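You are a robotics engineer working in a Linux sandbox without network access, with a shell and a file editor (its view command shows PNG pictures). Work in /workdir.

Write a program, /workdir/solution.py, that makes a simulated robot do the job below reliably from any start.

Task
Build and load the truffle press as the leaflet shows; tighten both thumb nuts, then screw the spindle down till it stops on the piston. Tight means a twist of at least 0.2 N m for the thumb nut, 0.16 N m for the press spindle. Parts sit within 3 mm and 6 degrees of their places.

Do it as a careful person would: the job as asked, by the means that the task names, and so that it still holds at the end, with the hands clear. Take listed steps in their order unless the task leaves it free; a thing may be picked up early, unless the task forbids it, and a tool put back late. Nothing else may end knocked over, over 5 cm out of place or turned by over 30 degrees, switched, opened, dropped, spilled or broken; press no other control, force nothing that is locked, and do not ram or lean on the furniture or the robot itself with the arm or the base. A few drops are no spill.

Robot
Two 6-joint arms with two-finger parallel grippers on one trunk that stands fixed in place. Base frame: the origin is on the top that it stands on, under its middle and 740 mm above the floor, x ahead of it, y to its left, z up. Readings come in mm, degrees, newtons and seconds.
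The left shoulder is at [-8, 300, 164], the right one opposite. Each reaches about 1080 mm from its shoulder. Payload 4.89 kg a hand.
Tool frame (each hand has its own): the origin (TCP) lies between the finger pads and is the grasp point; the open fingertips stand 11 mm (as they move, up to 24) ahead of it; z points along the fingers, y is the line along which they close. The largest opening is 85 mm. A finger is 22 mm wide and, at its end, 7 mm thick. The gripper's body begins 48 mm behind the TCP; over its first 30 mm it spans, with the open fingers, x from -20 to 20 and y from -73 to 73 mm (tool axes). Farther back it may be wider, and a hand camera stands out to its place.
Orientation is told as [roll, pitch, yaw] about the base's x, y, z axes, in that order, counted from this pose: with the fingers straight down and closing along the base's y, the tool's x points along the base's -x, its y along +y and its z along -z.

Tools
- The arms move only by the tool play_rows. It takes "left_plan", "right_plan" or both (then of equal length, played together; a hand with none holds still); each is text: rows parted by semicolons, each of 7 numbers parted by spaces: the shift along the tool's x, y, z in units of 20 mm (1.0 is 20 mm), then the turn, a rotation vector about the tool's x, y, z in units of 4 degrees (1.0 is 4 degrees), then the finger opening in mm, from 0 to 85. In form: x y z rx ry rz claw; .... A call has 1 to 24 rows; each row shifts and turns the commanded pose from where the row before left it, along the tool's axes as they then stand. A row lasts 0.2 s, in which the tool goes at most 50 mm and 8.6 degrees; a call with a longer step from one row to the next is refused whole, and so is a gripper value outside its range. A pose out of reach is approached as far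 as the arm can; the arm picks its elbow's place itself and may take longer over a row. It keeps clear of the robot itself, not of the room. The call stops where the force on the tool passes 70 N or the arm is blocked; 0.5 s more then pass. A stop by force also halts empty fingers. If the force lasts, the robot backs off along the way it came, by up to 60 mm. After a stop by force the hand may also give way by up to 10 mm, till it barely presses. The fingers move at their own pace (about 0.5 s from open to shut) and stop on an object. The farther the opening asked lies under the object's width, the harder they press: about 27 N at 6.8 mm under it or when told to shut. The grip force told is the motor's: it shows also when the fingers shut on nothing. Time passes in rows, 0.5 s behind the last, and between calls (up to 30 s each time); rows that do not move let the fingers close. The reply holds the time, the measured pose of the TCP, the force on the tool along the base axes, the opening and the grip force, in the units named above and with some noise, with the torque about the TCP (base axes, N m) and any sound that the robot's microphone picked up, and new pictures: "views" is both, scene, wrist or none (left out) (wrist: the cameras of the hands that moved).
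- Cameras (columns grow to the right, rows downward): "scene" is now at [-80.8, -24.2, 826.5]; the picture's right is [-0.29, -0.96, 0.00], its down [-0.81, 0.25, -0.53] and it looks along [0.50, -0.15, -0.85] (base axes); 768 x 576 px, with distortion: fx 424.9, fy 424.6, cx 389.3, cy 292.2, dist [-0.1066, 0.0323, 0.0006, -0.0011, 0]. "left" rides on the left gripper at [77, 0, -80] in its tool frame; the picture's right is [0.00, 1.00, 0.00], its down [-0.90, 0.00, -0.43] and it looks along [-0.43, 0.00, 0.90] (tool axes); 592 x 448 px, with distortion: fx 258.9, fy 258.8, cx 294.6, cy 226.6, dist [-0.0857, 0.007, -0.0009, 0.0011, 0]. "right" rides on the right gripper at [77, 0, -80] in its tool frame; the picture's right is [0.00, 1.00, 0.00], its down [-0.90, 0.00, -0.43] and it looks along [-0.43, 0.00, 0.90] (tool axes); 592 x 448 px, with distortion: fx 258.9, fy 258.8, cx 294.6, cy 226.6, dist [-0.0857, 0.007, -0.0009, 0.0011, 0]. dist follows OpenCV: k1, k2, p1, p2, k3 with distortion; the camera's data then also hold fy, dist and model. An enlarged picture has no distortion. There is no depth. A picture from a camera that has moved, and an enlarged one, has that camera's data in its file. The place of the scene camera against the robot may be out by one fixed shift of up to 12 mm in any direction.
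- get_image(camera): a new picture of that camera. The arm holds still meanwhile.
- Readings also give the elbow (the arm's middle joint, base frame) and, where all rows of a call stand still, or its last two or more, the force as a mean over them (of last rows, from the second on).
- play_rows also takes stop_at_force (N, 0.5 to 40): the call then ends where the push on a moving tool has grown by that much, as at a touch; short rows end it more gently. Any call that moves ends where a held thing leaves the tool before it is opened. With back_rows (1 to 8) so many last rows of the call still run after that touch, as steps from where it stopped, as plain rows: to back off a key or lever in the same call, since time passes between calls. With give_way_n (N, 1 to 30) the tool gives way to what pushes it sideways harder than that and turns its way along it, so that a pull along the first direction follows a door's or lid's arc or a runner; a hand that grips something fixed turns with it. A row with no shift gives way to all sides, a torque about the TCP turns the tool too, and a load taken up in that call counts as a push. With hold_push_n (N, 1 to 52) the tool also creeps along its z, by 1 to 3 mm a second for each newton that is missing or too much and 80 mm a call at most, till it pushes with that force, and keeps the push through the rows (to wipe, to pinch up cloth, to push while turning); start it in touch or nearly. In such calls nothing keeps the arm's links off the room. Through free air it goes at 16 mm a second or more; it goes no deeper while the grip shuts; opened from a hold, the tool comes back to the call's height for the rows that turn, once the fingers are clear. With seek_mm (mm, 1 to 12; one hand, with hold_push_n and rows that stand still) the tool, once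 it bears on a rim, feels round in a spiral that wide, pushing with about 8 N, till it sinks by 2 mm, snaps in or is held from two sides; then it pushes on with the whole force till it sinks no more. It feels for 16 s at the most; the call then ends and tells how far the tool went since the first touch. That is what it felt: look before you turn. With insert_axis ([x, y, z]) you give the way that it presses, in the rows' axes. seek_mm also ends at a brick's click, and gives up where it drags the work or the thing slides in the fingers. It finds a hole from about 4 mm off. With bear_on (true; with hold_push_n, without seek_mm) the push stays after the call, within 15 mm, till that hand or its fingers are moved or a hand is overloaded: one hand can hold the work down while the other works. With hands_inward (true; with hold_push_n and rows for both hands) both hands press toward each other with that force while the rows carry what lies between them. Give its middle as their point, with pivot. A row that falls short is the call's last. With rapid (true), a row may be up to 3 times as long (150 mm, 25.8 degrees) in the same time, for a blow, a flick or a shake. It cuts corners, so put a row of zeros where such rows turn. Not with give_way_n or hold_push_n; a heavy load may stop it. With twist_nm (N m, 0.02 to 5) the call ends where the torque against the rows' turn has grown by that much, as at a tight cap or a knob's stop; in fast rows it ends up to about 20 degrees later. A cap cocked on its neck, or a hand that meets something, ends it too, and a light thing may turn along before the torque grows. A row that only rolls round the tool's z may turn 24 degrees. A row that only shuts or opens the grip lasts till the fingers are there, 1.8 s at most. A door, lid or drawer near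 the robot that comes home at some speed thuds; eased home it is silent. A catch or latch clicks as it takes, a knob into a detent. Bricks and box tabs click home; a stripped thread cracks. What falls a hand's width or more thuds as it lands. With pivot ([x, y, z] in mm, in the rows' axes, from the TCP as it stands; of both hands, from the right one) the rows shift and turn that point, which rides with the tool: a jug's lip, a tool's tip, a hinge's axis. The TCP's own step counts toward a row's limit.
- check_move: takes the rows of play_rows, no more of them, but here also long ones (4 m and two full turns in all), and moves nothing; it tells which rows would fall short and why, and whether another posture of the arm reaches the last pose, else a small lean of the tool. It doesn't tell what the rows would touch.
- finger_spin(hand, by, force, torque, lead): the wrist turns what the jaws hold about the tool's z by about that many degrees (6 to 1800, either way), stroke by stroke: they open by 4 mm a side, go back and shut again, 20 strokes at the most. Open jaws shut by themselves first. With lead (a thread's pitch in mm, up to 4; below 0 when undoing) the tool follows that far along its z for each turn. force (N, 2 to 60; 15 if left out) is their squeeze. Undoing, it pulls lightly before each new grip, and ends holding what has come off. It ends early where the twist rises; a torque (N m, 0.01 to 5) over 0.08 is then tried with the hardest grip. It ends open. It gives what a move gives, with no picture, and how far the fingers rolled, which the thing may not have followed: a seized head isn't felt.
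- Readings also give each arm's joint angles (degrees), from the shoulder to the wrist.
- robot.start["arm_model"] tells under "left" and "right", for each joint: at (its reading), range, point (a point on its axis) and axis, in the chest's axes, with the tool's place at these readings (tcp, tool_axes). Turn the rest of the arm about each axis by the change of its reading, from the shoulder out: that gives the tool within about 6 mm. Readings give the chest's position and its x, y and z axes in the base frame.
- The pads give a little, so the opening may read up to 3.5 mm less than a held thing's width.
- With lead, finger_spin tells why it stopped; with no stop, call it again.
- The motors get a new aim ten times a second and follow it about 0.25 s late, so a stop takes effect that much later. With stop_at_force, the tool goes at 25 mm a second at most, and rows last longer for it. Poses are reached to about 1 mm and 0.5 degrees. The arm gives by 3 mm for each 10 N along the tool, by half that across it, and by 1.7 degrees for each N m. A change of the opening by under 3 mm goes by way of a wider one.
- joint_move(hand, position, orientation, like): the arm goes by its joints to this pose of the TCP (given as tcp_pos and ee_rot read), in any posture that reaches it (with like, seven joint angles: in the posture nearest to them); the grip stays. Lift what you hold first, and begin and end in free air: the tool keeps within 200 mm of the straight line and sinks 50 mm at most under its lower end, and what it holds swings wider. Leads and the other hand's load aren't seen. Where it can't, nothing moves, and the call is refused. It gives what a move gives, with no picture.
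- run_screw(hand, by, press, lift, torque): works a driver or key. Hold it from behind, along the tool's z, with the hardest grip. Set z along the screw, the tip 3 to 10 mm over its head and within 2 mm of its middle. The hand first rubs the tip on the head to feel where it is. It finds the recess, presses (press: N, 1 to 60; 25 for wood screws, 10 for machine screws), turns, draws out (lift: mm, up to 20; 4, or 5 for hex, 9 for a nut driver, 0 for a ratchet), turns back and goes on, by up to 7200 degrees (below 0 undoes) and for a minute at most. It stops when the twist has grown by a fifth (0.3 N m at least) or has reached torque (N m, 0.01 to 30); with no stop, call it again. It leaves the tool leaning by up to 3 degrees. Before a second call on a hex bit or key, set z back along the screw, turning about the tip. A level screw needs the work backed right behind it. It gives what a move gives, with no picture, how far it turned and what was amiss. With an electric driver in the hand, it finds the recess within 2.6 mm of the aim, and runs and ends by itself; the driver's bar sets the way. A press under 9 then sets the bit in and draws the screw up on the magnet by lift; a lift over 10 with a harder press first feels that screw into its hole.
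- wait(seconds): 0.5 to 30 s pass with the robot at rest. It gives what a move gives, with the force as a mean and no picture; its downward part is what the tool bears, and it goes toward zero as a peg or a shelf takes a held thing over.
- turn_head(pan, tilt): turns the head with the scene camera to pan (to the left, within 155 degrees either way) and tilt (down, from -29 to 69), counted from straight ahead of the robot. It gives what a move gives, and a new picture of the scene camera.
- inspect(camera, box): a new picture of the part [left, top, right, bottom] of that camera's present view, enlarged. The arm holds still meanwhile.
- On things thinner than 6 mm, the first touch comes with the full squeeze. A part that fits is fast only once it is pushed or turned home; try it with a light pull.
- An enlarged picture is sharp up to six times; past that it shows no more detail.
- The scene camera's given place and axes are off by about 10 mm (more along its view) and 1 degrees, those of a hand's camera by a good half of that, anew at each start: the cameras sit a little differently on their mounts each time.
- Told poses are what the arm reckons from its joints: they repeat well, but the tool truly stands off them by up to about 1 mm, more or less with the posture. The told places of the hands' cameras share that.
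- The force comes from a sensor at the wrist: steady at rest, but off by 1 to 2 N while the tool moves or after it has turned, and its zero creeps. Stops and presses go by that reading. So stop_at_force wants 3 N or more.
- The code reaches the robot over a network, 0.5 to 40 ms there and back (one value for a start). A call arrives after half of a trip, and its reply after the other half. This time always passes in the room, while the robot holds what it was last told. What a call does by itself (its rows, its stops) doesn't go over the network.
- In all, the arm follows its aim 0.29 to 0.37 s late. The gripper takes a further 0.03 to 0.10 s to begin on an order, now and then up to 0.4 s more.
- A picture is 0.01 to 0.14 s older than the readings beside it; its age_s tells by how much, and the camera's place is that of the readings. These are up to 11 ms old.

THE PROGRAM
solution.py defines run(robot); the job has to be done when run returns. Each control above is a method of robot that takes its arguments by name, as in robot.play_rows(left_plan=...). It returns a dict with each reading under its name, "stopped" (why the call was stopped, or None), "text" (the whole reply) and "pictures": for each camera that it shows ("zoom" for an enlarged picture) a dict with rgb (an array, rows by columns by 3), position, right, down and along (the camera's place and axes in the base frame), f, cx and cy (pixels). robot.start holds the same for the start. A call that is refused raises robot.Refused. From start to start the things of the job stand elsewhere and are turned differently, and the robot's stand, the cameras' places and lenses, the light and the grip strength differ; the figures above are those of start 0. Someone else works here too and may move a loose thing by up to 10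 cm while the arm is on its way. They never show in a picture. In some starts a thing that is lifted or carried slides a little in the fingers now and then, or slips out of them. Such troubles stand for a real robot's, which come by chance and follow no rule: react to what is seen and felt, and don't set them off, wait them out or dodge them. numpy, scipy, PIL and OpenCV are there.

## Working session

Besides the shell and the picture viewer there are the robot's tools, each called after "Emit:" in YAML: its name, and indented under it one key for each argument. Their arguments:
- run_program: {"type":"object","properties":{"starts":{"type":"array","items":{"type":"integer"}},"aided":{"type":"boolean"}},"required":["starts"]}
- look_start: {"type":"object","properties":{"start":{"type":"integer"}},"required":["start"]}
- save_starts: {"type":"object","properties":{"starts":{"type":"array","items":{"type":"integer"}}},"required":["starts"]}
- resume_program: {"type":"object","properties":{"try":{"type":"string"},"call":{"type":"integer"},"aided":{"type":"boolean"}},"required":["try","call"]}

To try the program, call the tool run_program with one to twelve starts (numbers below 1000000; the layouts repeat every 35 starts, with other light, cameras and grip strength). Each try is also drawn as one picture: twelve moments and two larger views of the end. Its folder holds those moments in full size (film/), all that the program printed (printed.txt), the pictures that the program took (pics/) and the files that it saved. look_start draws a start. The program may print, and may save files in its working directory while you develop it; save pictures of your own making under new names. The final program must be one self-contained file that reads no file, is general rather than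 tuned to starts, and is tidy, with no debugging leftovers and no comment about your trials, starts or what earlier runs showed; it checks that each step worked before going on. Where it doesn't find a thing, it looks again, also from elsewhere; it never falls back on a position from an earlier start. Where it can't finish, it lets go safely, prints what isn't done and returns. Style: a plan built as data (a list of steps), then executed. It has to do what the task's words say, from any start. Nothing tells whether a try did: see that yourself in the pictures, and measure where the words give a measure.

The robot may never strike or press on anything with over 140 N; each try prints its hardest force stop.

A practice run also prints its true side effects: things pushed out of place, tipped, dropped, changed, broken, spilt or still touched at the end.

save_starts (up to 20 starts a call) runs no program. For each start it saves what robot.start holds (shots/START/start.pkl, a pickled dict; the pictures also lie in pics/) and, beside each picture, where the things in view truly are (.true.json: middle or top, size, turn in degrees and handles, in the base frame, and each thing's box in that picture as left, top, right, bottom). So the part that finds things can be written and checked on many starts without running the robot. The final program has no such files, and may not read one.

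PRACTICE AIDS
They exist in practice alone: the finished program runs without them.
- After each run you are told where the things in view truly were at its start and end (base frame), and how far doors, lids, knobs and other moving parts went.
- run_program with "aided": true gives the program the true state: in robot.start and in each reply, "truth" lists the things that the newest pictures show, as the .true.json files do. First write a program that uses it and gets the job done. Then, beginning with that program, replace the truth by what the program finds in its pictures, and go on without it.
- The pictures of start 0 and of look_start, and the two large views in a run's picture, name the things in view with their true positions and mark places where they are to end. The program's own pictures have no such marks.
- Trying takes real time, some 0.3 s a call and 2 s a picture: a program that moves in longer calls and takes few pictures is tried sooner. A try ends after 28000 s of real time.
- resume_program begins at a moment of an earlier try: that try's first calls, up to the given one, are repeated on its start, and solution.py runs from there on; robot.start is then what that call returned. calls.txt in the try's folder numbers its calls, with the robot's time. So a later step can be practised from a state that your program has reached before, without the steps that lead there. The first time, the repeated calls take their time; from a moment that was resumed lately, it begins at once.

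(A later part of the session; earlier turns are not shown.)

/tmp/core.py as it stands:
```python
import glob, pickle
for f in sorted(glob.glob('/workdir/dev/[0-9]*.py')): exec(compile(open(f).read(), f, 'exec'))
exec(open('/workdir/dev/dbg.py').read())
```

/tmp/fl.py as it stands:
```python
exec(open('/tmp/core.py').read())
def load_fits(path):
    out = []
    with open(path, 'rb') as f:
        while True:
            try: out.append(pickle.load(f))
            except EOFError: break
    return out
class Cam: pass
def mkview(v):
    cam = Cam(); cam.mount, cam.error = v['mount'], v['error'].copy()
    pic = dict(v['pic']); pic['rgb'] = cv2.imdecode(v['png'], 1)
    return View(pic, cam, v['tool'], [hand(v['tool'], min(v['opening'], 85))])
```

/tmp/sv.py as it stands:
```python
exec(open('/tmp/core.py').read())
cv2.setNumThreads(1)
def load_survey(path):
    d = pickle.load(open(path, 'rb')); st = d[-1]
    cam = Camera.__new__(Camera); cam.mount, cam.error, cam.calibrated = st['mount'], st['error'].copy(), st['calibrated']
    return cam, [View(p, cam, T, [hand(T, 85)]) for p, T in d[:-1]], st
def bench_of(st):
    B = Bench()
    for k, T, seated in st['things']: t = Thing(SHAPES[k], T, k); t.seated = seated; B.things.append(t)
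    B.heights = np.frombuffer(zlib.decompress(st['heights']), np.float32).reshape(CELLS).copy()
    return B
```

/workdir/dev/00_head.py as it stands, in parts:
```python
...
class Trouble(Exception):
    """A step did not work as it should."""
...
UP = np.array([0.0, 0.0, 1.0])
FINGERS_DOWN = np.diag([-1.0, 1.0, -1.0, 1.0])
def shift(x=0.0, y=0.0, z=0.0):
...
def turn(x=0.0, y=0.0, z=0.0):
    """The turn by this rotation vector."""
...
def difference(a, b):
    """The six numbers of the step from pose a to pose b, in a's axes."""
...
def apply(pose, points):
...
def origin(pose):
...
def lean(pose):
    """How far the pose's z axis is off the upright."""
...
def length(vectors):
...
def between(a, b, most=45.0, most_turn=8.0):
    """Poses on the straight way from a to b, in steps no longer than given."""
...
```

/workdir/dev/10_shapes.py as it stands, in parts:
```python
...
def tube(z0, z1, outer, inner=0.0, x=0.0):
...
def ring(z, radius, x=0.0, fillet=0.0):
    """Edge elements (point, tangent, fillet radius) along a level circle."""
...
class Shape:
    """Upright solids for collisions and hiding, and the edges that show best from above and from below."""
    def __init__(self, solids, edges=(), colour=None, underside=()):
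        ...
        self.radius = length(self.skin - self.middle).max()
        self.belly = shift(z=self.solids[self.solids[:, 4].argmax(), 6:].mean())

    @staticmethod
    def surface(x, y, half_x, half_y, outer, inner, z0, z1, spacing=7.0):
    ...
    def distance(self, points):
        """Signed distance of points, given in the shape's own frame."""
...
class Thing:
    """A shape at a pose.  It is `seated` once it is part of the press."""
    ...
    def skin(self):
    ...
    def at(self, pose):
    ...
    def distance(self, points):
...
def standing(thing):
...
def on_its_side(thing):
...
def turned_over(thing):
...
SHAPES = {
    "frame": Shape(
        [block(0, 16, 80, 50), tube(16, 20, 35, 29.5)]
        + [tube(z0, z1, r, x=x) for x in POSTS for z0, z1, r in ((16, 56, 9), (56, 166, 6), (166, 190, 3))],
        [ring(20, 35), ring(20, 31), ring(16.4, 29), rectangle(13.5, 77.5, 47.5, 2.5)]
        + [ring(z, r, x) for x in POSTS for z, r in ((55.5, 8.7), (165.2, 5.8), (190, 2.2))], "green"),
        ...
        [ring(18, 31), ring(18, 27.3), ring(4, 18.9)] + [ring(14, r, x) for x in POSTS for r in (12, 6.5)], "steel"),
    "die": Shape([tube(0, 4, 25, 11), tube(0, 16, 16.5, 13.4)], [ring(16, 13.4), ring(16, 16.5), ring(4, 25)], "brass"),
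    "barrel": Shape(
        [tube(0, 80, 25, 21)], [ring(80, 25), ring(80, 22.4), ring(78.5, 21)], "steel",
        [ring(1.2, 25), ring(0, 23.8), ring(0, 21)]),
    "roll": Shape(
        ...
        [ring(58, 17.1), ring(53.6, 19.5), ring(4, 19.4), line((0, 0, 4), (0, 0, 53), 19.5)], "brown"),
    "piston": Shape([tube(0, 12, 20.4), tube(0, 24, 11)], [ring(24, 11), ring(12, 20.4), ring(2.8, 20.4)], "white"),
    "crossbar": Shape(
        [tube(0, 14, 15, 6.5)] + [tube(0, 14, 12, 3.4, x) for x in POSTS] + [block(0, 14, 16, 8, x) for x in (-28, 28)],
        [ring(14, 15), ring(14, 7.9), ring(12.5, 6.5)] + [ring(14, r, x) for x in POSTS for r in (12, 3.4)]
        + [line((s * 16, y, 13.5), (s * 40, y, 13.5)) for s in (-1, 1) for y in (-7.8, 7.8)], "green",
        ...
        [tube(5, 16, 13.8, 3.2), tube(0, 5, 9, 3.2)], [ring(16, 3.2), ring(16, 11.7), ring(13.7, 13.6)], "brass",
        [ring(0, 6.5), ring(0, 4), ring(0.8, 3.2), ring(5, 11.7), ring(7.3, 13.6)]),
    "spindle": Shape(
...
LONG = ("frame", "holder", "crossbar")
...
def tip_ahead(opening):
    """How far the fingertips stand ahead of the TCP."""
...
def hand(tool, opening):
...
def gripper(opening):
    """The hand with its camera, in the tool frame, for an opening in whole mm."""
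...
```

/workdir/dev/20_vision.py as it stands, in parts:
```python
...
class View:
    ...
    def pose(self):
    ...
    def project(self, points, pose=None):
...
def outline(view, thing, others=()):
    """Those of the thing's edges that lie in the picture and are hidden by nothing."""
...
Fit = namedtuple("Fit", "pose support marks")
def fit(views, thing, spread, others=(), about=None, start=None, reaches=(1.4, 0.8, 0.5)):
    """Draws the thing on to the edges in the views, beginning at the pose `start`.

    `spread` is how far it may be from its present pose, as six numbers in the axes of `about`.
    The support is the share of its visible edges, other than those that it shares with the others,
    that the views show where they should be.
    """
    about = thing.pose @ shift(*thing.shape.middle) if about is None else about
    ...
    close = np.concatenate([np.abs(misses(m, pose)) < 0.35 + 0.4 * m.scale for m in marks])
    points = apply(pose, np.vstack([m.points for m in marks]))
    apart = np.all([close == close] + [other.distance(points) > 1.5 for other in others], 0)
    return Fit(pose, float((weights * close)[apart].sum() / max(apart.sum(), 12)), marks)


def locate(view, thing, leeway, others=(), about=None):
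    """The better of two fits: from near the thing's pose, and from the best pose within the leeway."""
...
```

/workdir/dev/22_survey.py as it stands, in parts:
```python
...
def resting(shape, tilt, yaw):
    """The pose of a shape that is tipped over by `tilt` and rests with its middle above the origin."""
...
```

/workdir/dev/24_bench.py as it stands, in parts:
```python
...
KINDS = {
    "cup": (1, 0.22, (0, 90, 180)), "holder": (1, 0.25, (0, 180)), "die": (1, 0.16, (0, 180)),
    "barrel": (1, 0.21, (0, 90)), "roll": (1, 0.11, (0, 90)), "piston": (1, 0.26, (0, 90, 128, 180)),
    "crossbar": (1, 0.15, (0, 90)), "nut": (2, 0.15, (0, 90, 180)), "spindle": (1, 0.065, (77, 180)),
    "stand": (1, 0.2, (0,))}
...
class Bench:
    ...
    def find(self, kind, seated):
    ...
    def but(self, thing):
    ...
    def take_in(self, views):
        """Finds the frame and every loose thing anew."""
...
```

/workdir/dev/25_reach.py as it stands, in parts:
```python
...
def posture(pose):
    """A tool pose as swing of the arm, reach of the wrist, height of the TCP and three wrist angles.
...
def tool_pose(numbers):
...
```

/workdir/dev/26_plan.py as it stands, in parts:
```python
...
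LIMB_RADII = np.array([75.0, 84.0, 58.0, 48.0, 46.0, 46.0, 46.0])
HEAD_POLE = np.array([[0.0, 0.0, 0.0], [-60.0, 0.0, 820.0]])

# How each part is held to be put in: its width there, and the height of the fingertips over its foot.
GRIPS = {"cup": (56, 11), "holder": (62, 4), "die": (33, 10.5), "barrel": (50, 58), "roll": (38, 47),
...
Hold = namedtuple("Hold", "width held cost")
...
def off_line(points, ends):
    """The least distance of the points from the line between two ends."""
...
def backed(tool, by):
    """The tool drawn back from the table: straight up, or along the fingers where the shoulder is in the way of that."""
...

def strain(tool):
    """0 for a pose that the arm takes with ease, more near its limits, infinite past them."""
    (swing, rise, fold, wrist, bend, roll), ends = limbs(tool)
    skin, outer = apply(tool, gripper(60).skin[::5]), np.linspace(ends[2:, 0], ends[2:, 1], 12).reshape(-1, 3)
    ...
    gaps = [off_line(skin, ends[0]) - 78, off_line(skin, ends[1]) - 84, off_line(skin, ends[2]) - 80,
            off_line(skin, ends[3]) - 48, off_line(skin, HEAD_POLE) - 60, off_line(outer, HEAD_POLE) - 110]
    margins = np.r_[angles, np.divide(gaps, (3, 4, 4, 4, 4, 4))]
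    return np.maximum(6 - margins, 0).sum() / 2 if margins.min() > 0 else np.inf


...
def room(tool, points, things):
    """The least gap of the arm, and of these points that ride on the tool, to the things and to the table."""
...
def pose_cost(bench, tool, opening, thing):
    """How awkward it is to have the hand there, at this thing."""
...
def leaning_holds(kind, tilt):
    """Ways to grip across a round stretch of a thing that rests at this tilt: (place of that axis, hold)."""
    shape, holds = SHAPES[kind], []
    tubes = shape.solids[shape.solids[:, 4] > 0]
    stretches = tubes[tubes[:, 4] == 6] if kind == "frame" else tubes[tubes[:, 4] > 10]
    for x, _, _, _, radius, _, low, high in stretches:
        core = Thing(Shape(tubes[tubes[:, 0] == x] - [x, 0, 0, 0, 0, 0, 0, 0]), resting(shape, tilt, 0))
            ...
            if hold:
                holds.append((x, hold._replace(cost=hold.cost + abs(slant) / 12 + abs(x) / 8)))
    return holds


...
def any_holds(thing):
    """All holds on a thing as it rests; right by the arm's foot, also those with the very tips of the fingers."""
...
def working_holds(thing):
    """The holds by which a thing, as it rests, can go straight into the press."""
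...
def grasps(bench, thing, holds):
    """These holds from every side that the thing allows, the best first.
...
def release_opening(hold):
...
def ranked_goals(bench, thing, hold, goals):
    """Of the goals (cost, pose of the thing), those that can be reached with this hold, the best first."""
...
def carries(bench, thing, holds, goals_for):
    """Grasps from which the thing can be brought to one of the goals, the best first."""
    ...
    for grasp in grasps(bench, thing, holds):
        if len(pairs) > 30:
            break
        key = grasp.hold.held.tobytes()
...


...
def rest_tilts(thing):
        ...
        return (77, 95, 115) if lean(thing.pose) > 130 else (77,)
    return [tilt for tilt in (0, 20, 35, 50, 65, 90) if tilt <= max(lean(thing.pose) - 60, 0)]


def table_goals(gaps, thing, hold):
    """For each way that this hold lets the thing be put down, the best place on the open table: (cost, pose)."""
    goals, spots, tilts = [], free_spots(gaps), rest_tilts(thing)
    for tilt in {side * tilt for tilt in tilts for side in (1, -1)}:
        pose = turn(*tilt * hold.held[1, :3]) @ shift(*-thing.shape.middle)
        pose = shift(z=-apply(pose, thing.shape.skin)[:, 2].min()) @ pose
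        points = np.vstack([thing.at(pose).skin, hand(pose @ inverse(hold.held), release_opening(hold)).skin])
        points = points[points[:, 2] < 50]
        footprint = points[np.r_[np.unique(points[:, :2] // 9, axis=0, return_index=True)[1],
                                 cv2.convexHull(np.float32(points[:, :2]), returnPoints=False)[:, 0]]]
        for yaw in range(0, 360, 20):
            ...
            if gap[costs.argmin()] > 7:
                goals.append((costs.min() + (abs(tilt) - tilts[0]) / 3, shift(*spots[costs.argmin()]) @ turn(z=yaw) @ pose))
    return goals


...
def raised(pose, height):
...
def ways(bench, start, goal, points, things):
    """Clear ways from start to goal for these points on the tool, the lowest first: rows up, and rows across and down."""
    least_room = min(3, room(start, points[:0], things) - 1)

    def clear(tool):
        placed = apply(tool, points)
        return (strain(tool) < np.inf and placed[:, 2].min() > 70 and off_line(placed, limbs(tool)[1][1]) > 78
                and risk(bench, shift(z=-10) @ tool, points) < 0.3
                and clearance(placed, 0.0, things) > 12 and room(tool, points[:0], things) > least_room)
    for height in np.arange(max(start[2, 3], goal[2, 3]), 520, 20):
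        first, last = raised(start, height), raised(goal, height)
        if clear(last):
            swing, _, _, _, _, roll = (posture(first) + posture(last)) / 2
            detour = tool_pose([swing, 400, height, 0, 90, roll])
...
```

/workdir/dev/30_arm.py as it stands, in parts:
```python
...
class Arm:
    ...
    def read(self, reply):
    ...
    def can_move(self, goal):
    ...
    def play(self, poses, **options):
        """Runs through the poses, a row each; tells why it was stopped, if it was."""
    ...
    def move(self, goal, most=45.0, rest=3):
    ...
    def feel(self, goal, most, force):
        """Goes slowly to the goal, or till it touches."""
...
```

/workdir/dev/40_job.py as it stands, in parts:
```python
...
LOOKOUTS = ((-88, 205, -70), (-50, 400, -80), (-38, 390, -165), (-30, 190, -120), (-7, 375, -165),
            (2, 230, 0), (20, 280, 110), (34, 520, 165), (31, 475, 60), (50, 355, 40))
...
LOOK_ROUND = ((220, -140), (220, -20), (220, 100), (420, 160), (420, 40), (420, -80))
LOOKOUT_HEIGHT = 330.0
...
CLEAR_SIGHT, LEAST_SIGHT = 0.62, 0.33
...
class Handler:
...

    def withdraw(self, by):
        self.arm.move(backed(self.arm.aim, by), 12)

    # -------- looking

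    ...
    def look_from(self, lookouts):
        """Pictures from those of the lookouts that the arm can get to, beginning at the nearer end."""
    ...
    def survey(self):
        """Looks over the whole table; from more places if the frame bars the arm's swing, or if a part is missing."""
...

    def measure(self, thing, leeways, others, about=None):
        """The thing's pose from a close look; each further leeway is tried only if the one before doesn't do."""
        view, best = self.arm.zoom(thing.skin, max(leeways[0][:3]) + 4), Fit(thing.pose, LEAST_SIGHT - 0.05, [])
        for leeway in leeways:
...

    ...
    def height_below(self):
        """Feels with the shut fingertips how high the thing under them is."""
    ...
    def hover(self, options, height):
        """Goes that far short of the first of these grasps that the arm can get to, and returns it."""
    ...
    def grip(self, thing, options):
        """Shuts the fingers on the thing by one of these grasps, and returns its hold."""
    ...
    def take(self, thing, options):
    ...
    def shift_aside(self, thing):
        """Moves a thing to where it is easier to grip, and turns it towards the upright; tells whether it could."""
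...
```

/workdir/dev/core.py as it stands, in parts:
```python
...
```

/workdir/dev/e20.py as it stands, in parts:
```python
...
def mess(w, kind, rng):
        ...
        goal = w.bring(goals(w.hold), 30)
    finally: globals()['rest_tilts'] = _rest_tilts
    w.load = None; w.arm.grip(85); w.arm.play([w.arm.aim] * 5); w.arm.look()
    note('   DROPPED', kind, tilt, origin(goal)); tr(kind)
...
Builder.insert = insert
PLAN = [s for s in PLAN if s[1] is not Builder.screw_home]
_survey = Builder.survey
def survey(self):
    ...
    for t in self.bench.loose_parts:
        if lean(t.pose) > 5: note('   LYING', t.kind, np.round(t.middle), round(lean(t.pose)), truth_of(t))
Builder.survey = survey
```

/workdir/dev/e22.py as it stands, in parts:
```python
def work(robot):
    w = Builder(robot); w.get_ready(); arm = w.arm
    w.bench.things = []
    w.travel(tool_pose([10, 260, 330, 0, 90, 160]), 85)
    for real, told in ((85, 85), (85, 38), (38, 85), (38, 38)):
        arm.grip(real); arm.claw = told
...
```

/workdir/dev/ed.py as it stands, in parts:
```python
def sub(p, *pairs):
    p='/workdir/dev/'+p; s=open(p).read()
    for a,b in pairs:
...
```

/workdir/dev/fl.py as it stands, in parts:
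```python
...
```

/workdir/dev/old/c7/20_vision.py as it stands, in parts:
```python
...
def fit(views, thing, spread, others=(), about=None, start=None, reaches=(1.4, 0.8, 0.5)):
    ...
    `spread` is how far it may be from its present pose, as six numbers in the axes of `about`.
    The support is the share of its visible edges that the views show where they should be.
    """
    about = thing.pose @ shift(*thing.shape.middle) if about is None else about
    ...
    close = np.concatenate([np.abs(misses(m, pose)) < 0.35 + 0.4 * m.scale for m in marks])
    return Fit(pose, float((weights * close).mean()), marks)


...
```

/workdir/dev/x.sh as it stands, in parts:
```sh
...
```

View /tmp/a.png

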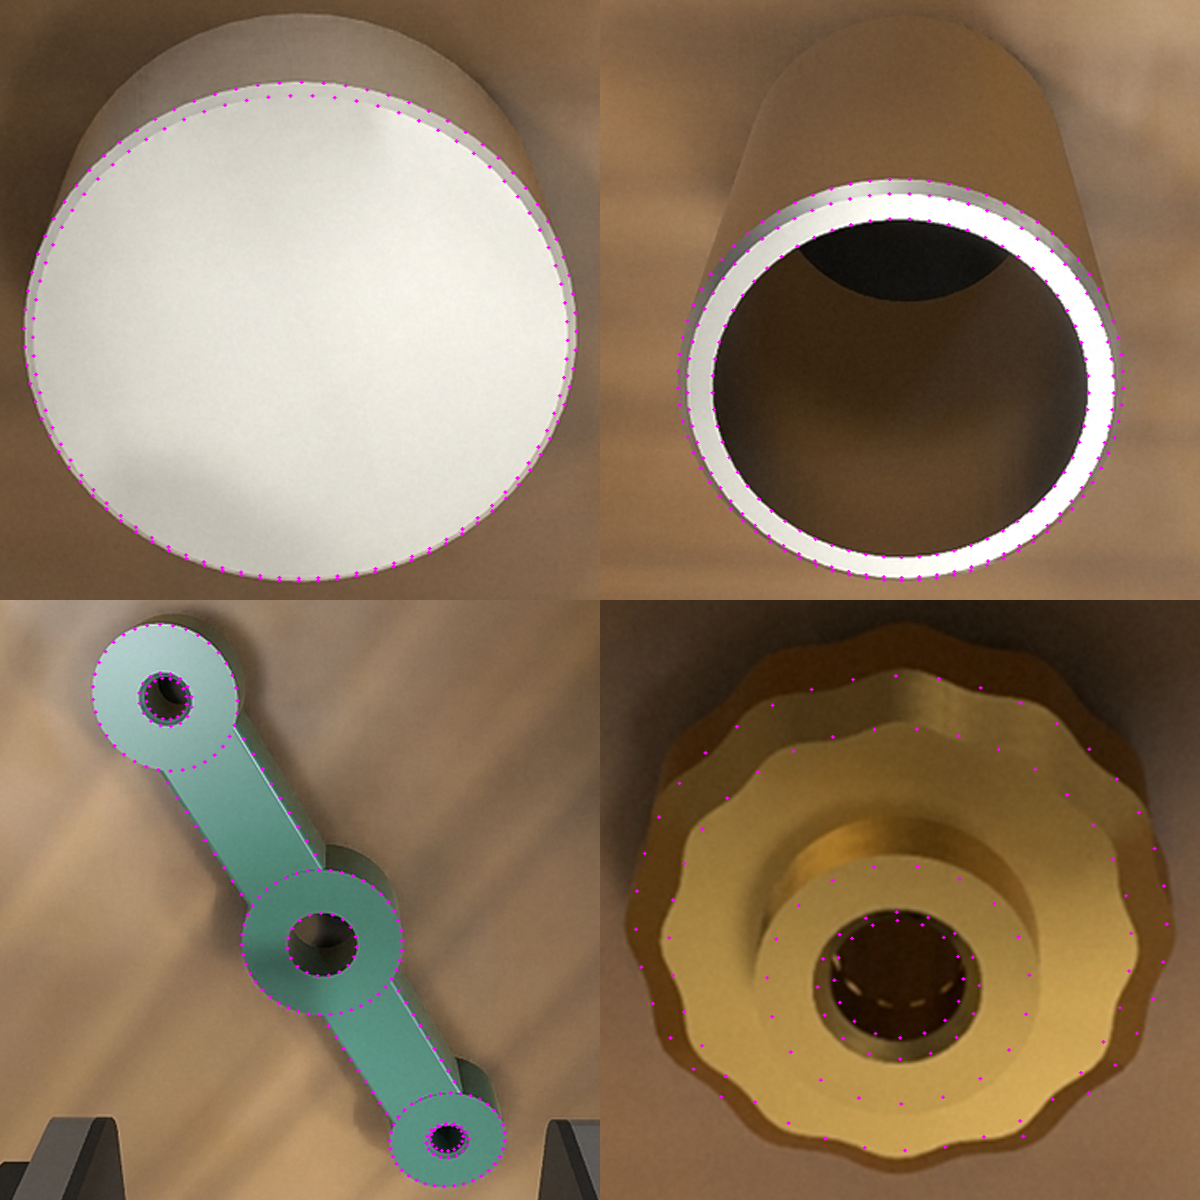

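```bash
cd /workdir; python3 - <<'E'
import sys; sys.path.insert(0,'/workdir/dev')
from ed import sub
sub('10_shapes.py', ('[ring(0, 6.5), ring(0, 4), ring(0.8, 3.2), ring(5, 11.7), ring(7.3, 13.6)]','[ring(0, 7.1), ring(0, 4.2), ring(0.9, 3.3), ring(4, 11.7), ring(6.3, 13.6)]'))
E
cat > /tmp/t65.py <<'E'
exec(open('/tmp/fl.py').read())
import glob, collections
cv2.setNumThreads(1)
R = collections.defaultdict(list); S = collections.defaultdict(list)
for p in sorted(glob.glob('runs/02[3-6]_*/fits.pkl') + glob.glob('runs/03*/fits.pkl')):
    seen = set()
    for f in load_fits(p):
        if f['inhand'] or f['n'] in seen or not f['truth'] or f['kind'] in ('frame',): continue
        seen.add(f['n'])
        t = Thing(SHAPES[f['kind']], f['found'], f['kind'])
        q = min(f['truth'], key=lambda q: length(t.middle - q['centre'])); there = length(t.middle - q['centre']) < 8
        others = [Thing(SHAPES[k], T, k) for k, T in f['others'] if k]
        v = mkview(f['view'])
        if f['pose'][2,3] > 12 and standing(t):
            s = fit([v], t, (1,1,1,1,1,0), others).support
            S[f['kind'], there].append((round(s,2), round(f['support'],2), p[5:-9], f['n'])); continue
        if on_its_side(t) or f['kind'] in ('roll','spindle') or not there: continue
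        if not standing(t): t = turned_over(t)
        lee = (4,4,0,0,0,3*(t.kind in LONG))
        a, b = (locate(v, x, lee, others).support for x in (t, turned_over(t)))
        R[f['kind'], q['tilt'] > 90].append((round(b-a,2), round(a,2), p[5:-9], f['n']))
for k in sorted(R): r = sorted(R[k]); print(k, len(r), 'median', r[len(r)//2][0], r[:2] if k[1] else r[-2:])
for k in sorted(S): r = sorted(S[k]); print('seat', k, len(r), 'median', r[len(r)//2][:2], r[:3] if k[1] else r[-3:])
E
time python3 /tmp/t65.py
```

```text
('barrel', False) 35 median -0.39 [(-0.33, 0.91, '031_start19', 297), (-0.32, 0.96, '025_start1', 400)]
('barrel', True) 2 median 0.46 [(0.41, 0.51, '031_start4', 503), (0.46, 0.53, '031_start13', 783)]
('crossbar', False) 29 median -0.16 [(-0.1, 0.87, '026_start13', 168), (-0.09, 0.77, '023_start9', 200)]
('crossbar', True) 2 median 0.12 [(0.11, 0.75, '031_start13', 1015), (0.12, 0.66, '031_start19', 608)]
('cup', False) 37 median -0.47 [(-0.03, 0.39, '026_start11', 199), (0.0, 0.39, '026_start11', 128)]
('cup', True) 4 median 0.52 [(0.5, 0.44, '031_start4', 86), (0.52, 0.44, '031_start4', 244)]
('die', False) 30 median -0.48 [(-0.42, 0.74, '030_start14', 103), (-0.35, 0.9, '023_start10', 81)]
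('die', True) 30 median 0.14 [(0.11, 0.34, '031_start13', 389), (0.13, 0.25, '031_start0', 387)]
('holder', False) 27 median -0.37 [(-0.32, 0.96, '030_start16', 59), (-0.29, 0.95, '026_start12', 71)]
('holder', True) 1 median 0.39 [(0.39, 0.3, '031_start19', 158)]
('nut', False) 63 median -0.43 [(-0.31, 0.86, '023_start10', 177), (-0.21, 0.79, '023_start10', 238)]
('nut', True) 1 median 0.08 [(0.08, 0.75, '031_start19', 748)]
('piston', False) 30 median -0.4 [(-0.3, 0.8, '031_start19', 490), (-0.27, 0.78, '030_start17', 149)]
seat ('barrel', np.True_) 61 median (0.96, 0.96) [(0.49, 0.48, '031_start4', 663), (0.55, 0.5, '031_start13', 886), (0.65, 0.66, '031_start13', 811)]
seat ('crossbar', np.True_) 82 median (0.77, 0.77) [(0.54, 0.52, '031_start19', 871), (0.59, 0.59, '031_start13', 1224), (0.63, 0.65, '031_start19', 624)]
seat ('cup', np.False_) 2 median (0.66, 0.66) [(0.65, 0.6, '026_start11', 216), (0.66, 0.66, '026_start11', 272)]
seat ('cup', np.True_) 22 median (0.91, 0.91) [(0.45, 0.45, '031_start4', 261), (0.88, 0.87, '025_start7', 84), (0.89, 0.89, '023_start15', 52)]
seat ('die', np.True_) 21 median (0.89, 0.89) [(0.82, 0.8, '030_start1', 171), (0.83, 0.79, '026_start5', 107), (0.85, 0.85, '030_start11', 102)]
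seat ('holder', np.False_) 10 median (0.26, 0.26) [(0.27, 0.26, '026_start11', 334), (0.29, 0.3, '026_start11', 611), (0.31, 0.3, '026_start11', 392)]
seat ('holder', np.True_) 67 median (0.94, 0.93) [(0.81, 0.81, '030_start14', 97), (0.84, 0.84, '025_start7', 196), (0.84, 0.84, '026_start5', 87)]
seat ('nut', np.True_) 92 median (0.89, 0.91) [(0.69, 0.68, '031_start19', 763), (0.72, 0.72, '023_start0', 223), (0.75, 0.77, '023_start15', 293)]
seat ('piston', np.False_) 1 median (0.72, 0.69) [(0.72, 0.69, '031_start13', 964)]
seat ('piston', np.True_) 19 median (0.88, 0.87) [(0.82, 0.81, '023_start2', 207), (0.82, 0.81, '025_start7', 259), (0.82, 0.81, '026_start6', 167)]
seat ('roll', np.True_) 21 median (0.9, 0.93) [(0.82, 0.84, '023_start15', 146), (0.86, 0.83, '023_start9', 137), (0.87, 0.89, '030_start11', 145)]
seat ('spindle', np.False_) 16 median (0.41, 0.41) [(0.46, 0.46, '031_start13', 1437), (0.47, 0.42, '031_start13', 1496), (0.5, 0.49, '031_start13', 1291)]
seat ('spindle', np.True_) 64 median (0.64, 0.58) [(0.46, 0.45, '026_start5', 349), (0.55, 0.53, '030_start13', 484), (0.56, 0.57, '031_start19', 916)]
real	1m36.601s
user	1m32.076s
sys	0m3.498s
```

```bash
cd /workdir; cat > /tmp/show.py <<'E'
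exec(open('/tmp/fl.py').read())
def show(run, n, flip=False, size=500, dots=True, k=-1):
    f = [f for f in load_fits(f'runs/{run}/fits.pkl') if f['n']==n][k]
    v = mkview(f['view']); t = Thing(SHAPES[f['kind']], f['found'], f['kind'])
    others = [Thing(SHAPES[k], T, k) for k, T in f['others'] if k]
    px = v.project(t.skin); lo, hi = px.min(0), px.max(0); c=(lo+hi)/2; h=(hi-lo).max()/2*1.2; k=size/2/h
    M = np.array([[k,0,size/2-c[0]*k],[0,k,size/2-c[1]*k]])
    im = cv2.warpAffine(v.rgb, M, (size,size), flags=cv2.INTER_CUBIC)
    for u in v.project(apply(t.pose, outline(v,t,others)[0])) if dots else ():
        cv2.circle(im, tuple(int(round(x*16)) for x in M@np.r_[u,1]), 20, (255,0,255), -1, cv2.LINE_AA, 4)
    cv2.putText(im, f"{run} {n} {f['kind']} s{f['support']:.2f} {[q['tilt'] for q in f['truth']]}", (4,14), 0, 0.45, (255,255,0), 1)
    return im
def sheet(ims, cols=3):
    ims = ims + [ims[0]*0]*(-len(ims)%cols)
    cv2.imwrite('/tmp/a.png', np.vstack([np.hstack(ims[i:i+cols]) for i in range(0,len(ims),cols)])[..., ::-1])
E
cat > /tmp/t66.py <<'E'
exec(open('/tmp/show.py').read())
sheet([show('031_start13',964), show('031_start0',387,k=0), show('030_start17',[f['n'] for f in load_fits('runs/030_start17/fits.pkl') if f['kind']=='piston'][-1])])
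E
python3 /tmp/t66.py
```

```text
(no output)
```

View /tmp/a.png

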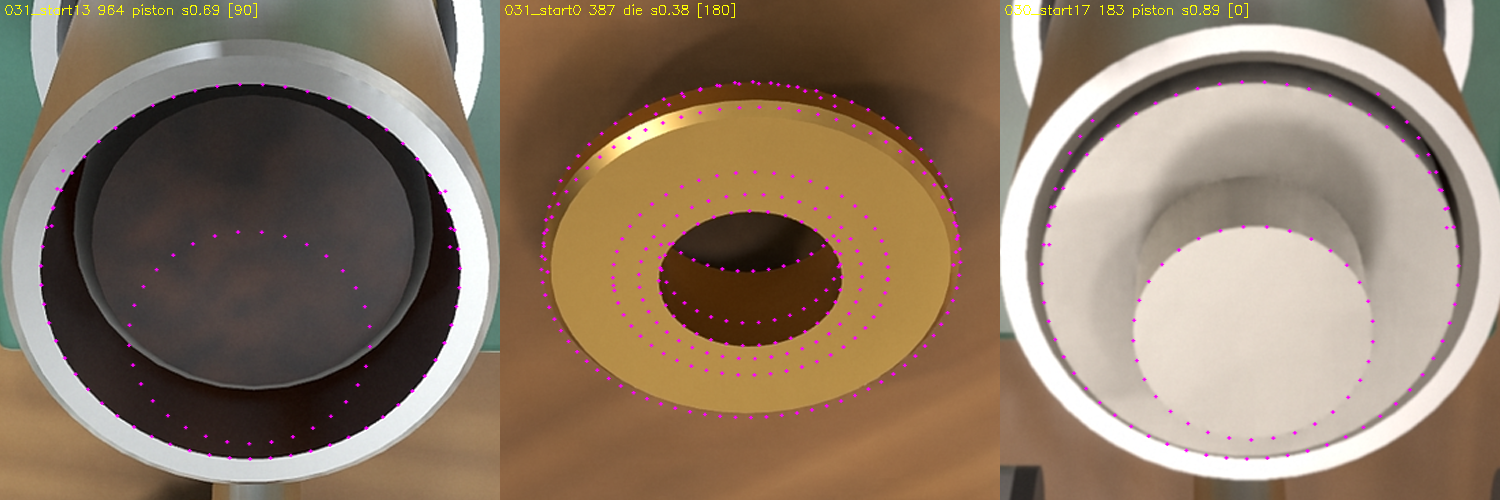

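```bash
cd /workdir; cat > /tmp/e.py <<'E'
import sys; sys.path.insert(0,'/workdir/dev')
from ed import sub
sub('20_vision.py',
('''    The support is the share of its visible edges, other than those that it shares with the others,
    that the views show where they should be.
''','''    The support is the share of its visible edges that the views show where they should be.
'''),
('''    points = apply(pose, np.vstack([m.points for m in marks]))
    apart = np.all([close == close] + [other.distance(points) > 1.5 for other in others], 0)
    return Fit(pose, float((weights * close)[apart].sum() / max(apart.sum(), 12)), marks)
''','''    return Fit(pose, float((weights * close).mean()), marks)
'''))
sub('10_shapes.py',
('''    "die": Shape([tube(0, 4, 25, 11), tube(0, 16, 16.5, 13.4)], [ring(16, 13.4), ring(16, 16.5), ring(4, 25)], "brass"),
''','''    "die": Shape(
        [tube(0, 4, 25, 11), tube(0, 16, 16.5, 13.4)], [ring(16, 13.4), ring(16, 16.5), ring(4, 25)], "brass",
        [ring(0, 11), ring(0, 24), ring(1, 25)]),
'''),
('''    "piston": Shape([tube(0, 12, 20.4), tube(0, 24, 11)], [ring(24, 11), ring(12, 20.4), ring(2.8, 20.4)], "white"),
''','''    "piston": Shape(
        [tube(0, 12, 20.4), tube(0, 24, 11)], [ring(24, 11), ring(12, 20.4), ring(2.8, 20.4)], "white",
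        [ring(0, 17.8), ring(2.8, 20.4), ring(12, 20.4)]),
'''),
('''        self.belly = shift(z=self.solids[self.solids[:, 4].argmax(), 6:].mean())
''','''        self.belly = shift(z=self.solids[self.solids[:, 4].argmax(), 6:].mean())
        self.bore = self.solids[self.solids[:, 7].argmax(), 5]
'''))
sub('24_bench.py',
('''    "barrel": (1, 0.21, (0, 90)), "roll": (1, 0.11, (0, 90)), "piston": (1, 0.26, (0, 90, 128, 180)),
    "crossbar": (1, 0.15, (0, 90)), "nut"''','''    "barrel": (1, 0.21, (0, 90, 180)), "roll": (1, 0.11, (0, 90)), "piston": (1, 0.26, (0, 90, 128, 180)),
    "crossbar": (1, 0.15, (0, 90, 180)), "nut"'''))
sub('26_plan.py',
('''HEAD_POLE = np.array([[0.0, 0.0, 0.0], [-60.0, 0.0, 820.0]])
''','''HEAD_POLE = np.array([[0.0, 0.0, 0.0], [-60.0, 0.0, 820.0]])
PARKED_ARM = np.array([[120.0, 270.0, 164.0], [95.0, 285.0, 590.0]])
'''),
('''def strain(tool):
    """0 for a pose that the arm takes with ease, more near its limits, infinite past them."""
''','''def margins(tool):
    """How far the arm is from each of its limits at this pose, in degrees or the like."""
'''),
('''            off_line(skin, ends[3]) - 48, off_line(skin, HEAD_POLE) - 60, off_line(outer, HEAD_POLE) - 110]
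    margins = np.r_[angles, np.divide(gaps, (3, 4, 4, 4, 4, 4))]
    return np.maximum(6 - margins, 0).sum() / 2 if margins.min() > 0 else np.inf
''','''            off_line(skin, ends[3]) - 48, off_line(skin, HEAD_POLE) - 60, off_line(outer, HEAD_POLE) - 110,
            off_line(outer, PARKED_ARM) - 150]
    return np.r_[angles, np.divide(gaps, (3, 4, 4, 4, 4, 4, 4))]


def strain(tool):
    """0 for a pose that the arm takes with ease, more near its limits, infinite past them."""
    left = margins(tool)
    return np.maximum(6 - left, 0).sum() / 2 if left.min() > 0 else np.inf
'''),
('''    """For each way that this hold lets the thing be put down, the best place on the open table: (cost, pose)."""
''','''    """For each way that this hold lets the thing be put down, the best place on the open table: (cost, pose).

    A thing that is being turned over may be let go a little above the table, to leave room for the hand.
    """
'''),
('''        points = np.vstack([thing.at(pose).skin, hand(pose @ inverse(hold.held), release_opening(hold)).skin])
        points = points[points[:, 2] < 50]
''','''        points = np.vstack([thing.at(pose).skin, hand(pose @ inverse(hold.held), release_opening(hold)).skin])
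        fall = np.clip(5 - points[:, 2].min(), 0, 30) * (lean(thing.pose) > 160 and abs(tilt) < 90)
        points = points[points[:, 2] < 50]
'''),
('''                goals.append((costs.min() + (abs(tilt) - tilts[0]) / 3, shift(*spots[costs.argmin()]) @ turn(z=yaw) @ pose))
''','''                place = shift(*spots[costs.argmin()] + fall * UP)
                goals.append((costs.min() + (abs(tilt) - tilts[0] + fall / 2) / 3, place @ turn(z=yaw) @ pose))
'''),
('''    return [tilt for tilt in (0, 20, 35, 50, 65, 90) if tilt <= max(lean(thing.pose) - 60, 0)]
''','''    if thing.kind == "barrel" and lean(thing.pose) > 130:
        return (90,)
    return [tilt for tilt in (0, 20, 35, 50, 60, 70, 80, 90) if tilt <= max(lean(thing.pose) - 60, 0)]
'''),
('''    least_room = min(3, room(start, points[:0], things) - 1)

    def clear(tool):
        placed = apply(tool, points)
        return (strain(tool) < np.inf and placed[:, 2].min() > 70''','''    least_room, least_margins = min(3, room(start, points[:0], things) - 1), np.minimum(margins(start) - 2, 0)

    def clear(tool):
        placed = apply(tool, points)
        return ((margins(tool) > least_margins).all() and placed[:, 2].min() > 70'''),
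('''    for height in np.arange(max(start[2, 3], goal[2, 3]), 520, 20):
        first, last = raised(start, height), raised(goal, height)
        if clear(last):
''','''    top = max(start[2, 3], goal[2, 3])
    for height in np.r_[np.arange(top, 520, 20), np.arange(start[2, 3], top - 10, 20)]:
        first, last = raised(start, height), raised(goal, height)
        if clear(last) and strain(last) < np.inf:
'''))
sub('40_job.py',
('''    def withdraw(self, by):
        self.arm.move(backed(self.arm.aim, by), 12)
''','''    def withdraw(self, by):
        """Draws the hand back, as far as the arm can."""
        stopped = self.arm.play(between(self.arm.aim, backed(self.arm.aim, by), 12) + [backed(self.arm.aim, by)] * 3)
'''),)
E
echo
```

```text
(no output)
```

```bash
cd /workdir; python3 - <<'E'
s = open('/tmp/e.py').read()
s = s[:s.index("sub('40_job.py',")]
s = s.replace('''        points = np.vstack([thing.at(pose).skin, hand(pose @ inverse(hold.held), release_opening(hold)).skin])
        fall = np.clip(5 - points[:, 2].min(), 0, 30) * (lean(thing.pose) > 160 and abs(tilt) < 90)
''','''        skin = hand(pose @ inverse(hold.held), release_opening(hold)).skin
        fall = np.clip(9 - skin[:, 2].min(), 0, 35) * (lean(thing.pose) > 160 and abs(tilt) < 90)
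        points = np.vstack([thing.at(pose).skin, skin])
''')
s += r'''
sub('40_job.py',
("""            views += self.look_from(LOOKOUTS)
        self.bench.take_in(views)
""","""            views += self.look_from(LOOKOUTS)
        self.bench.take_in(views)
"""),
("""            views = self.look_from([(posture(self.arm.aim)[0], reach, roll) for reach, roll in LOOK_ROUND])
""","""            views = self.look_from([(posture(self.arm.aim)[0], reach, roll) for reach, roll in LOOK_ROUND]) or views
            if not views:
                raise Trouble("there is no way to look over the table")
"""),
('''+"'''"+r'''    def measure(self, thing, leeways, others, about=None):
        """The thing's pose from a close look; each further leeway is tried only if the one before doesn't do."""
'''+"'''"+r''','''+"'''"+r'''    def measure(self, thing, leeways, others, about=None, either_way_up=False):
        """The thing's pose from a close look; each further leeway is tried only if the one before doesn't do."""
'''+"'''"+r'''),
("""        if not best.marks:
""","""        if either_way_up:
            found = locate(view, turned_over(thing), leeways[0], others, about)
            best = found if found.support > max(best.support + 0.03, CLEAR_SIGHT) else best
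        if not best.marks:
"""),
("""        return self.measure(thing, leeways, self.bench.but(thing), top)
""","""        return self.measure(thing, leeways, self.bench.but(thing), top, not thing.seated and 180 in KINDS[thing.kind][2])
"""),
("""        if pose_cost(self.bench, tool, grasp.opening, thing) == np.inf or not self.arm.can_move(tool):
""","""        if length(difference(grasp.tool, tool)[3:]) > 90:
            return None
        if pose_cost(self.bench, tool, grasp.opening, thing) == np.inf or not self.arm.can_move(tool):
"""),
("""        if not self.arm.feel(backed(tool, 15), 5, 8):
            self.arm.feel(shift(z=-8) @ tool, 2.5, 4)
""","""        if not self.arm.feel(backed(tool, 15), 5, 8):
            self.arm.feel(shift(z=-8 * (self.load.at(goal).skin[:, 2].min() < 4)) @ tool, 2.5, 4)
"""),
("""        if lean(goal) > 3:
            self.survey()
""","""        # What was let go askew has to be found again; the barrel lies still, and no picture would tell its ends apart.
        if lean(goal) > 3 and not (thing.kind == "barrel" and lean(goal) > 85):
            self.survey()
"""),
("""        for patience in (12, 40, np.inf, np.inf):
            loose = self.bench.find(kind, False)
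            if not loose:
                raise Trouble(f"the {kind} is not to be seen")
            choices = [(thing, carries(self.bench, thing, working_holds(thing), lambda hold: goals)) for thing in loose]
            if any(self.take(thing, [grasp for grasp in options if grasp.cost < patience + 30 * (kind == "spindle")])
                   for thing, options in choices):
                return
            if not self.shift_aside(loose[0]):
                if any(self.take(thing, options) for thing, options in choices):
                    return
""","""        def take_as_it_lies(thing, dearest):
            options = carries(self.bench, thing, working_holds(thing), lambda hold: goals)
            return self.take(thing, [grasp for grasp in options if grasp.cost < dearest + 30 * (kind == "spindle")])
        for patience in (12, 40, np.inf, np.inf):
            loose = self.bench.find(kind, False)
            if not loose:
                raise Trouble(f"the {kind} is not to be seen")
            if any(take_as_it_lies(thing, patience) for thing in loose):
                return
            if not self.shift_aside(loose[0]):
                if any(take_as_it_lies(thing, np.inf) for thing in loose):
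                    return
"""),
("""        elif self.arm.pose[2, 3] < LOOKOUT_HEIGHT:
""","""        elif self.arm.pose[2, 3] < LOOKOUT_HEIGHT and self.arm.can_move(backed(self.arm.aim, HOVER)):
"""),
("""        try:
            self.sits(thing, seat, seat.end, seat.rest)
        except Trouble:
            self.bench.things.remove(thing)
""","""        try:
            there = not self.sits(thing, seat, seat.end, seat.rest) or self.felt_height(thing, seat.end) > -3.5
        except Trouble:
            there = False
        if not there:
            self.bench.things.remove(thing)
"""),
("Sees anew what the seat holds;", "Looks and feels anew what the seat holds;"),
("""        if abs(self.height_below() - thing.shape.height - seat.end) > 2.7:
""","""        if abs(self.felt_height(thing, seat.end)) > 2.7:
"""))
p = '/workdir/dev/40_job.py'; t = open(p).read()
a, b = t.index('    def height_below(self):'), t.index('    # -------- taking and putting down')
t = t[:a] + '''+"'''"+r'''    def felt_height(self, thing, foot):
        """Feels with the shut fingertips how much higher the thing stands than with its foot at that height."""
        on_top = shift(0, thing.shape.bore + 1 if thing.shape.bore > 7 else 0, thing.shape.height + tip_ahead(0) + 2)
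        grasp = self.hover(grasps(self.bench, thing, [(0.0, Hold(0, inverse(on_top @ FINGERS_DOWN), 0.0))]), 22)
        if not grasp:
            raise Trouble(f"the {thing.kind} can't be felt for")
        level = foot + thing.shape.height + tip_ahead(0)
        self.arm.grip(0)
        self.arm.feel(shift(z=level - 8 - self.arm.aim[2, 3]) @ self.arm.aim, 2.5, 4)
        height = self.arm.pose[2, 3] - level
        self.withdraw(30)
        return height

'''+"'''"+r''' + t[b:]
open(p, 'w').write(t)
'''
open('/tmp/e.py','w').write(s)
E
python3 /tmp/e.py && dev/x.sh && cat > /tmp/t67.py <<'E'
exec(open('/tmp/sv.py').read())
import time
st = pickle.load(open('runs/031_start0/state430.pkl','rb')); B = bench_of(st)
die = B.find('die', False)[0]; B.things.remove(die)
for kind, tilt in (('die',180),('nut',180),('nut',90),('cup',180),('cup',90),('piston',180),('piston',90),('piston',128),('crossbar',180),('crossbar',90),('holder',180),('barrel',180),('barrel',90),('spindle',180)):
    t0=time.time(); th = Thing(SHAPES[kind], shift(230,-130,0) @ resting(SHAPES[kind], tilt, 30), kind); B.things.append(th)
    gaps = B.gaps(th); G = carries(B, th, any_holds(th), lambda h: table_goals(gaps, th, h))
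    out = []
    for g in G[:2]:
        c, p = ranked_goals(B, th, g.hold, table_goals(gaps, th, g.hold))[0]
        out.append(f'pick {lean(g.tool @ FINGERS_DOWN):.0f} put {lean(p @ inverse(g.hold.held) @ FINGERS_DOWN):.0f} tilt {lean(p):.0f} fall {th.at(p).skin[:,2].min():.0f} cost {g.cost:.0f}+{c:.0f}')
    print(kind, tilt, len(G), out, f'{time.time()-t0:.0f}s'); B.things.remove(th)
# the stuck poses
for f in ('031_start4/state688','031_start4/state691','031_start18/state050'):
    st = pickle.load(open(f'runs/{f}.pkl','rb')); B = bench_of(st); a = st['aim']; print(f, origin(a), margins(a))
    print([len(list(itertools.islice(ways(B, a, tool_pose([s,r,330,0,90,o]), gripper(85).skin, B.things),6))) for s,r,o in LOOKOUTS])
E
python3 /tmp/t67.py
```

```text
die 180 31 ['pick 20 put 80 tilt 80 fall 21 cost 6+32', 'pick 20 put 80 tilt 80 fall 21 cost 6+32'] 26s
nut 180 31 ['pick 30 put 60 tilt 90 fall 0 cost 7+32', 'pick 30 put 60 tilt 90 fall 0 cost 7+32'] 29s
nut 90 7 ['pick 30 put 60 tilt 0 fall 0 cost 5+2', 'pick 50 put 40 tilt 0 fall 0 cost 8+1'] 12s
cup 180 31 ['pick 20 put 90 tilt 70 fall 33 cost 3+31', 'pick 20 put 90 tilt 70 fall 33 cost 3+31'] 27s
cup 90 17 ['pick 40 put 50 tilt 0 fall 0 cost 5+1', 'pick 50 put 40 tilt 0 fall 0 cost 6+2'] 29s
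piston 180 31 ['pick 30 put 80 tilt 70 fall 25 cost 4+30', 'pick 30 put 80 tilt 70 fall 25 cost 4+30'] 32s
piston 90 17 ['pick 30 put 60 tilt 0 fall 0 cost 6+0', 'pick 40 put 50 tilt 0 fall 0 cost 7+0'] 24s
piston 128 9 ['pick 30 put 63 tilt 35 fall 0 cost 5+14', 'pick 40 put 53 tilt 35 fall 0 cost 7+12'] 32s
crossbar 180 31 ['pick 30 put 80 tilt 70 fall 0 cost 5+24', 'pick 20 put 80 tilt 80 fall 0 cost 6+27'] 122s
crossbar 90 0 [] 0s
holder 180 31 ['pick 20 put 80 tilt 80 fall 0 cost 3+27', 'pick 20 put 80 tilt 80 fall 0 cost 3+28'] 176s
barrel 180 31 ['pick 30 put 60 tilt 90 fall 0 cost 4+1', 'pick 30 put 60 tilt 90 fall 0 cost 4+1'] 7s
barrel 90 14 ['pick 20 put 70 tilt 0 fall 0 cost 3+1', 'pick 30 put 60 tilt 0 fall 0 cost 4+0'] 12s
spindle 180 31 ['pick 20 put 83 tilt 77 fall 22 cost 4+6', 'pick 20 put 83 tilt 77 fall 22 cost 4+6'] 8s
031_start4/state688 [ 251.91 -167.76  166.46] [ 47.39  32.87  98.95 100.38 111.11  20.01 159.55  65.34  47.52  50.67   2.98  25.7   17.78  14.27]
[6, 6, 6, 6, 6, 6, 6, 6, 6, 6]
031_start4/state691 [ 251.87 -167.39  391.58] [ 67.52  26.16  98.92  87.56  78.2   20.02 159.46  90.24  66.18  48.42  -3.28  29.78  21.81  16.94]
[6, 6, 6, 6, 6, 6, 6, 6, 6, 6]
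031_start18/state050 [205.8 -78.2 132.7] [ 60.99  28.34  90.17 112.51 107.74  28.79 162.45  84.84  62.44  58.24   7.21  14.52  13.73  -9.84]
[6, 6, 6, 6, 6, 6, 6, 6, 6, 6]
```

```bash
cd /workdir
python3 - <<'E'
import sys; sys.path.insert(0,'/workdir/dev')
from ed import sub
sub('26_plan.py',
('''    """Ways to grip across a round stretch of a thing that rests at this tilt: (place of that axis, hold)."""
''','''    """Ways to grip across a round stretch of a thing that rests at this tilt: (place of that axis, hold).

    An upright hand is best, except for a thing that has to be turned over.
    """
'''),
('''                holds.append((x, hold._replace(cost=hold.cost + abs(slant) / 12 + abs(x) / 8)))
''','''                awkward = (70 - abs(slant)) / 3 if tilt == 180 else abs(slant) / 12
                holds.append((x, hold._replace(cost=hold.cost + awkward + abs(x) / 8)))
'''),
('''        if len(pairs) > 30:
''','''        if len(pairs) > 30 or pairs and len(ranked) > 11:
'''))
E
grep -n "felt_height\|height_below" dev/[0-9]*.py | cut -c1-120; python3 /tmp/t67.py 2>&1 | head -14
```

```text
dev/40_job.py:105:    def felt_height(self, thing, foot):
dev/40_job.py:370:            there = not self.sits(thing, seat, seat.end, seat.rest) or self.felt_height(thing, seat.en
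dev/40_job.py:406:        if abs(self.felt_height(thing, seat.end)) > 2.7:
die 180 31 ['pick 60 put 50 tilt 70 fall 5 cost 8+26', 'pick 60 put 50 tilt 70 fall 5 cost 8+26'] 10s
nut 180 31 ['pick 60 put 50 tilt 70 fall 14 cost 8+28', 'pick 60 put 50 tilt 70 fall 14 cost 8+28'] 10s
nut 90 2 ['pick 10 put 60 tilt 20 fall 0 cost 3+7', 'pick 20 put 50 tilt 20 fall 0 cost 4+8'] 6s
cup 180 31 ['pick 60 put 50 tilt 70 fall 0 cost 5+25', 'pick 60 put 50 tilt 70 fall 0 cost 5+25'] 14s
cup 90 3 ['pick 10 put 60 tilt 20 fall 0 cost 2+7', 'pick 20 put 50 tilt 20 fall 0 cost 3+7'] 6s
piston 180 31 ['pick 60 put 50 tilt 70 fall 7 cost 5+27', 'pick 60 put 50 tilt 70 fall 7 cost 5+27'] 11s
piston 90 3 ['pick 0 put 70 tilt 20 fall -0 cost 2+8', 'pick 10 put 60 tilt 20 fall -0 cost 2+9'] 7s
piston 128 4 ['pick 20 put 58 tilt 50 fall -0 cost 3+17', 'pick 10 put 58 tilt 60 fall 0 cost 2+20'] 16s
crossbar 180 12 ['pick 60 put 60 tilt 60 fall 0 cost 6+21', 'pick 60 put 60 tilt 60 fall 0 cost 11+21'] 24s
crossbar 90 0 [] 0s
holder 180 12 ['pick 60 put 60 tilt 60 fall 0 cost 5+21', 'pick 60 put 60 tilt 60 fall 0 cost 8+21'] 26s
barrel 180 31 ['pick 70 put 20 tilt 90 fall 0 cost 2+0', 'pick 70 put 20 tilt 90 fall 0 cost 2+0'] 3s
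barrel 90 6 ['pick 20 put 70 tilt 0 fall 0 cost 3+1', 'pick 0 put 70 tilt 20 fall -0 cost 1+7'] 6s
spindle 180 31 ['pick 60 put 43 tilt 77 fall 0 cost 6+1', 'pick 60 put 43 tilt 77 fall 0 cost 6+1'] 5s
```

```bash
cd /workdir; python3 - <<'E'
import sys; sys.path.insert(0,'/workdir/dev')
from ed import sub
sub('26_plan.py', ('''        if len(pairs) > 30 or pairs and len(ranked) > 11:
''','''        if len(pairs) > 30:
'''))
sub('e20.py', ('''PLAN = [s for s in PLAN if s[1] is not Builder.screw_home]
''','''def work(robot):
    if abs(robot.start['right_joint angles'][0] + 75.2) < 0.05: Builder.insert = _insert
    else: PLAN[:] = [s for s in PLAN if s[1] is not Builder.screw_home]
    _run(robot)
'''), ('''        if lean(t.pose) > 5: note(''','''        if lean(t.pose) > 5 and not (t.kind == 'spindle' and lean(t.pose) < 90): note('''),
("""    finally: globals()['rest_tilts'] = _rest_tilts
""","""    except Trouble:
        globals()['rest_tilts'] = _rest_tilts; raise
    finally: globals()['rest_tilts'] = _rest_tilts
"""))
E
dev/x.sh dev/e20.py
```

```text
(no output)
```

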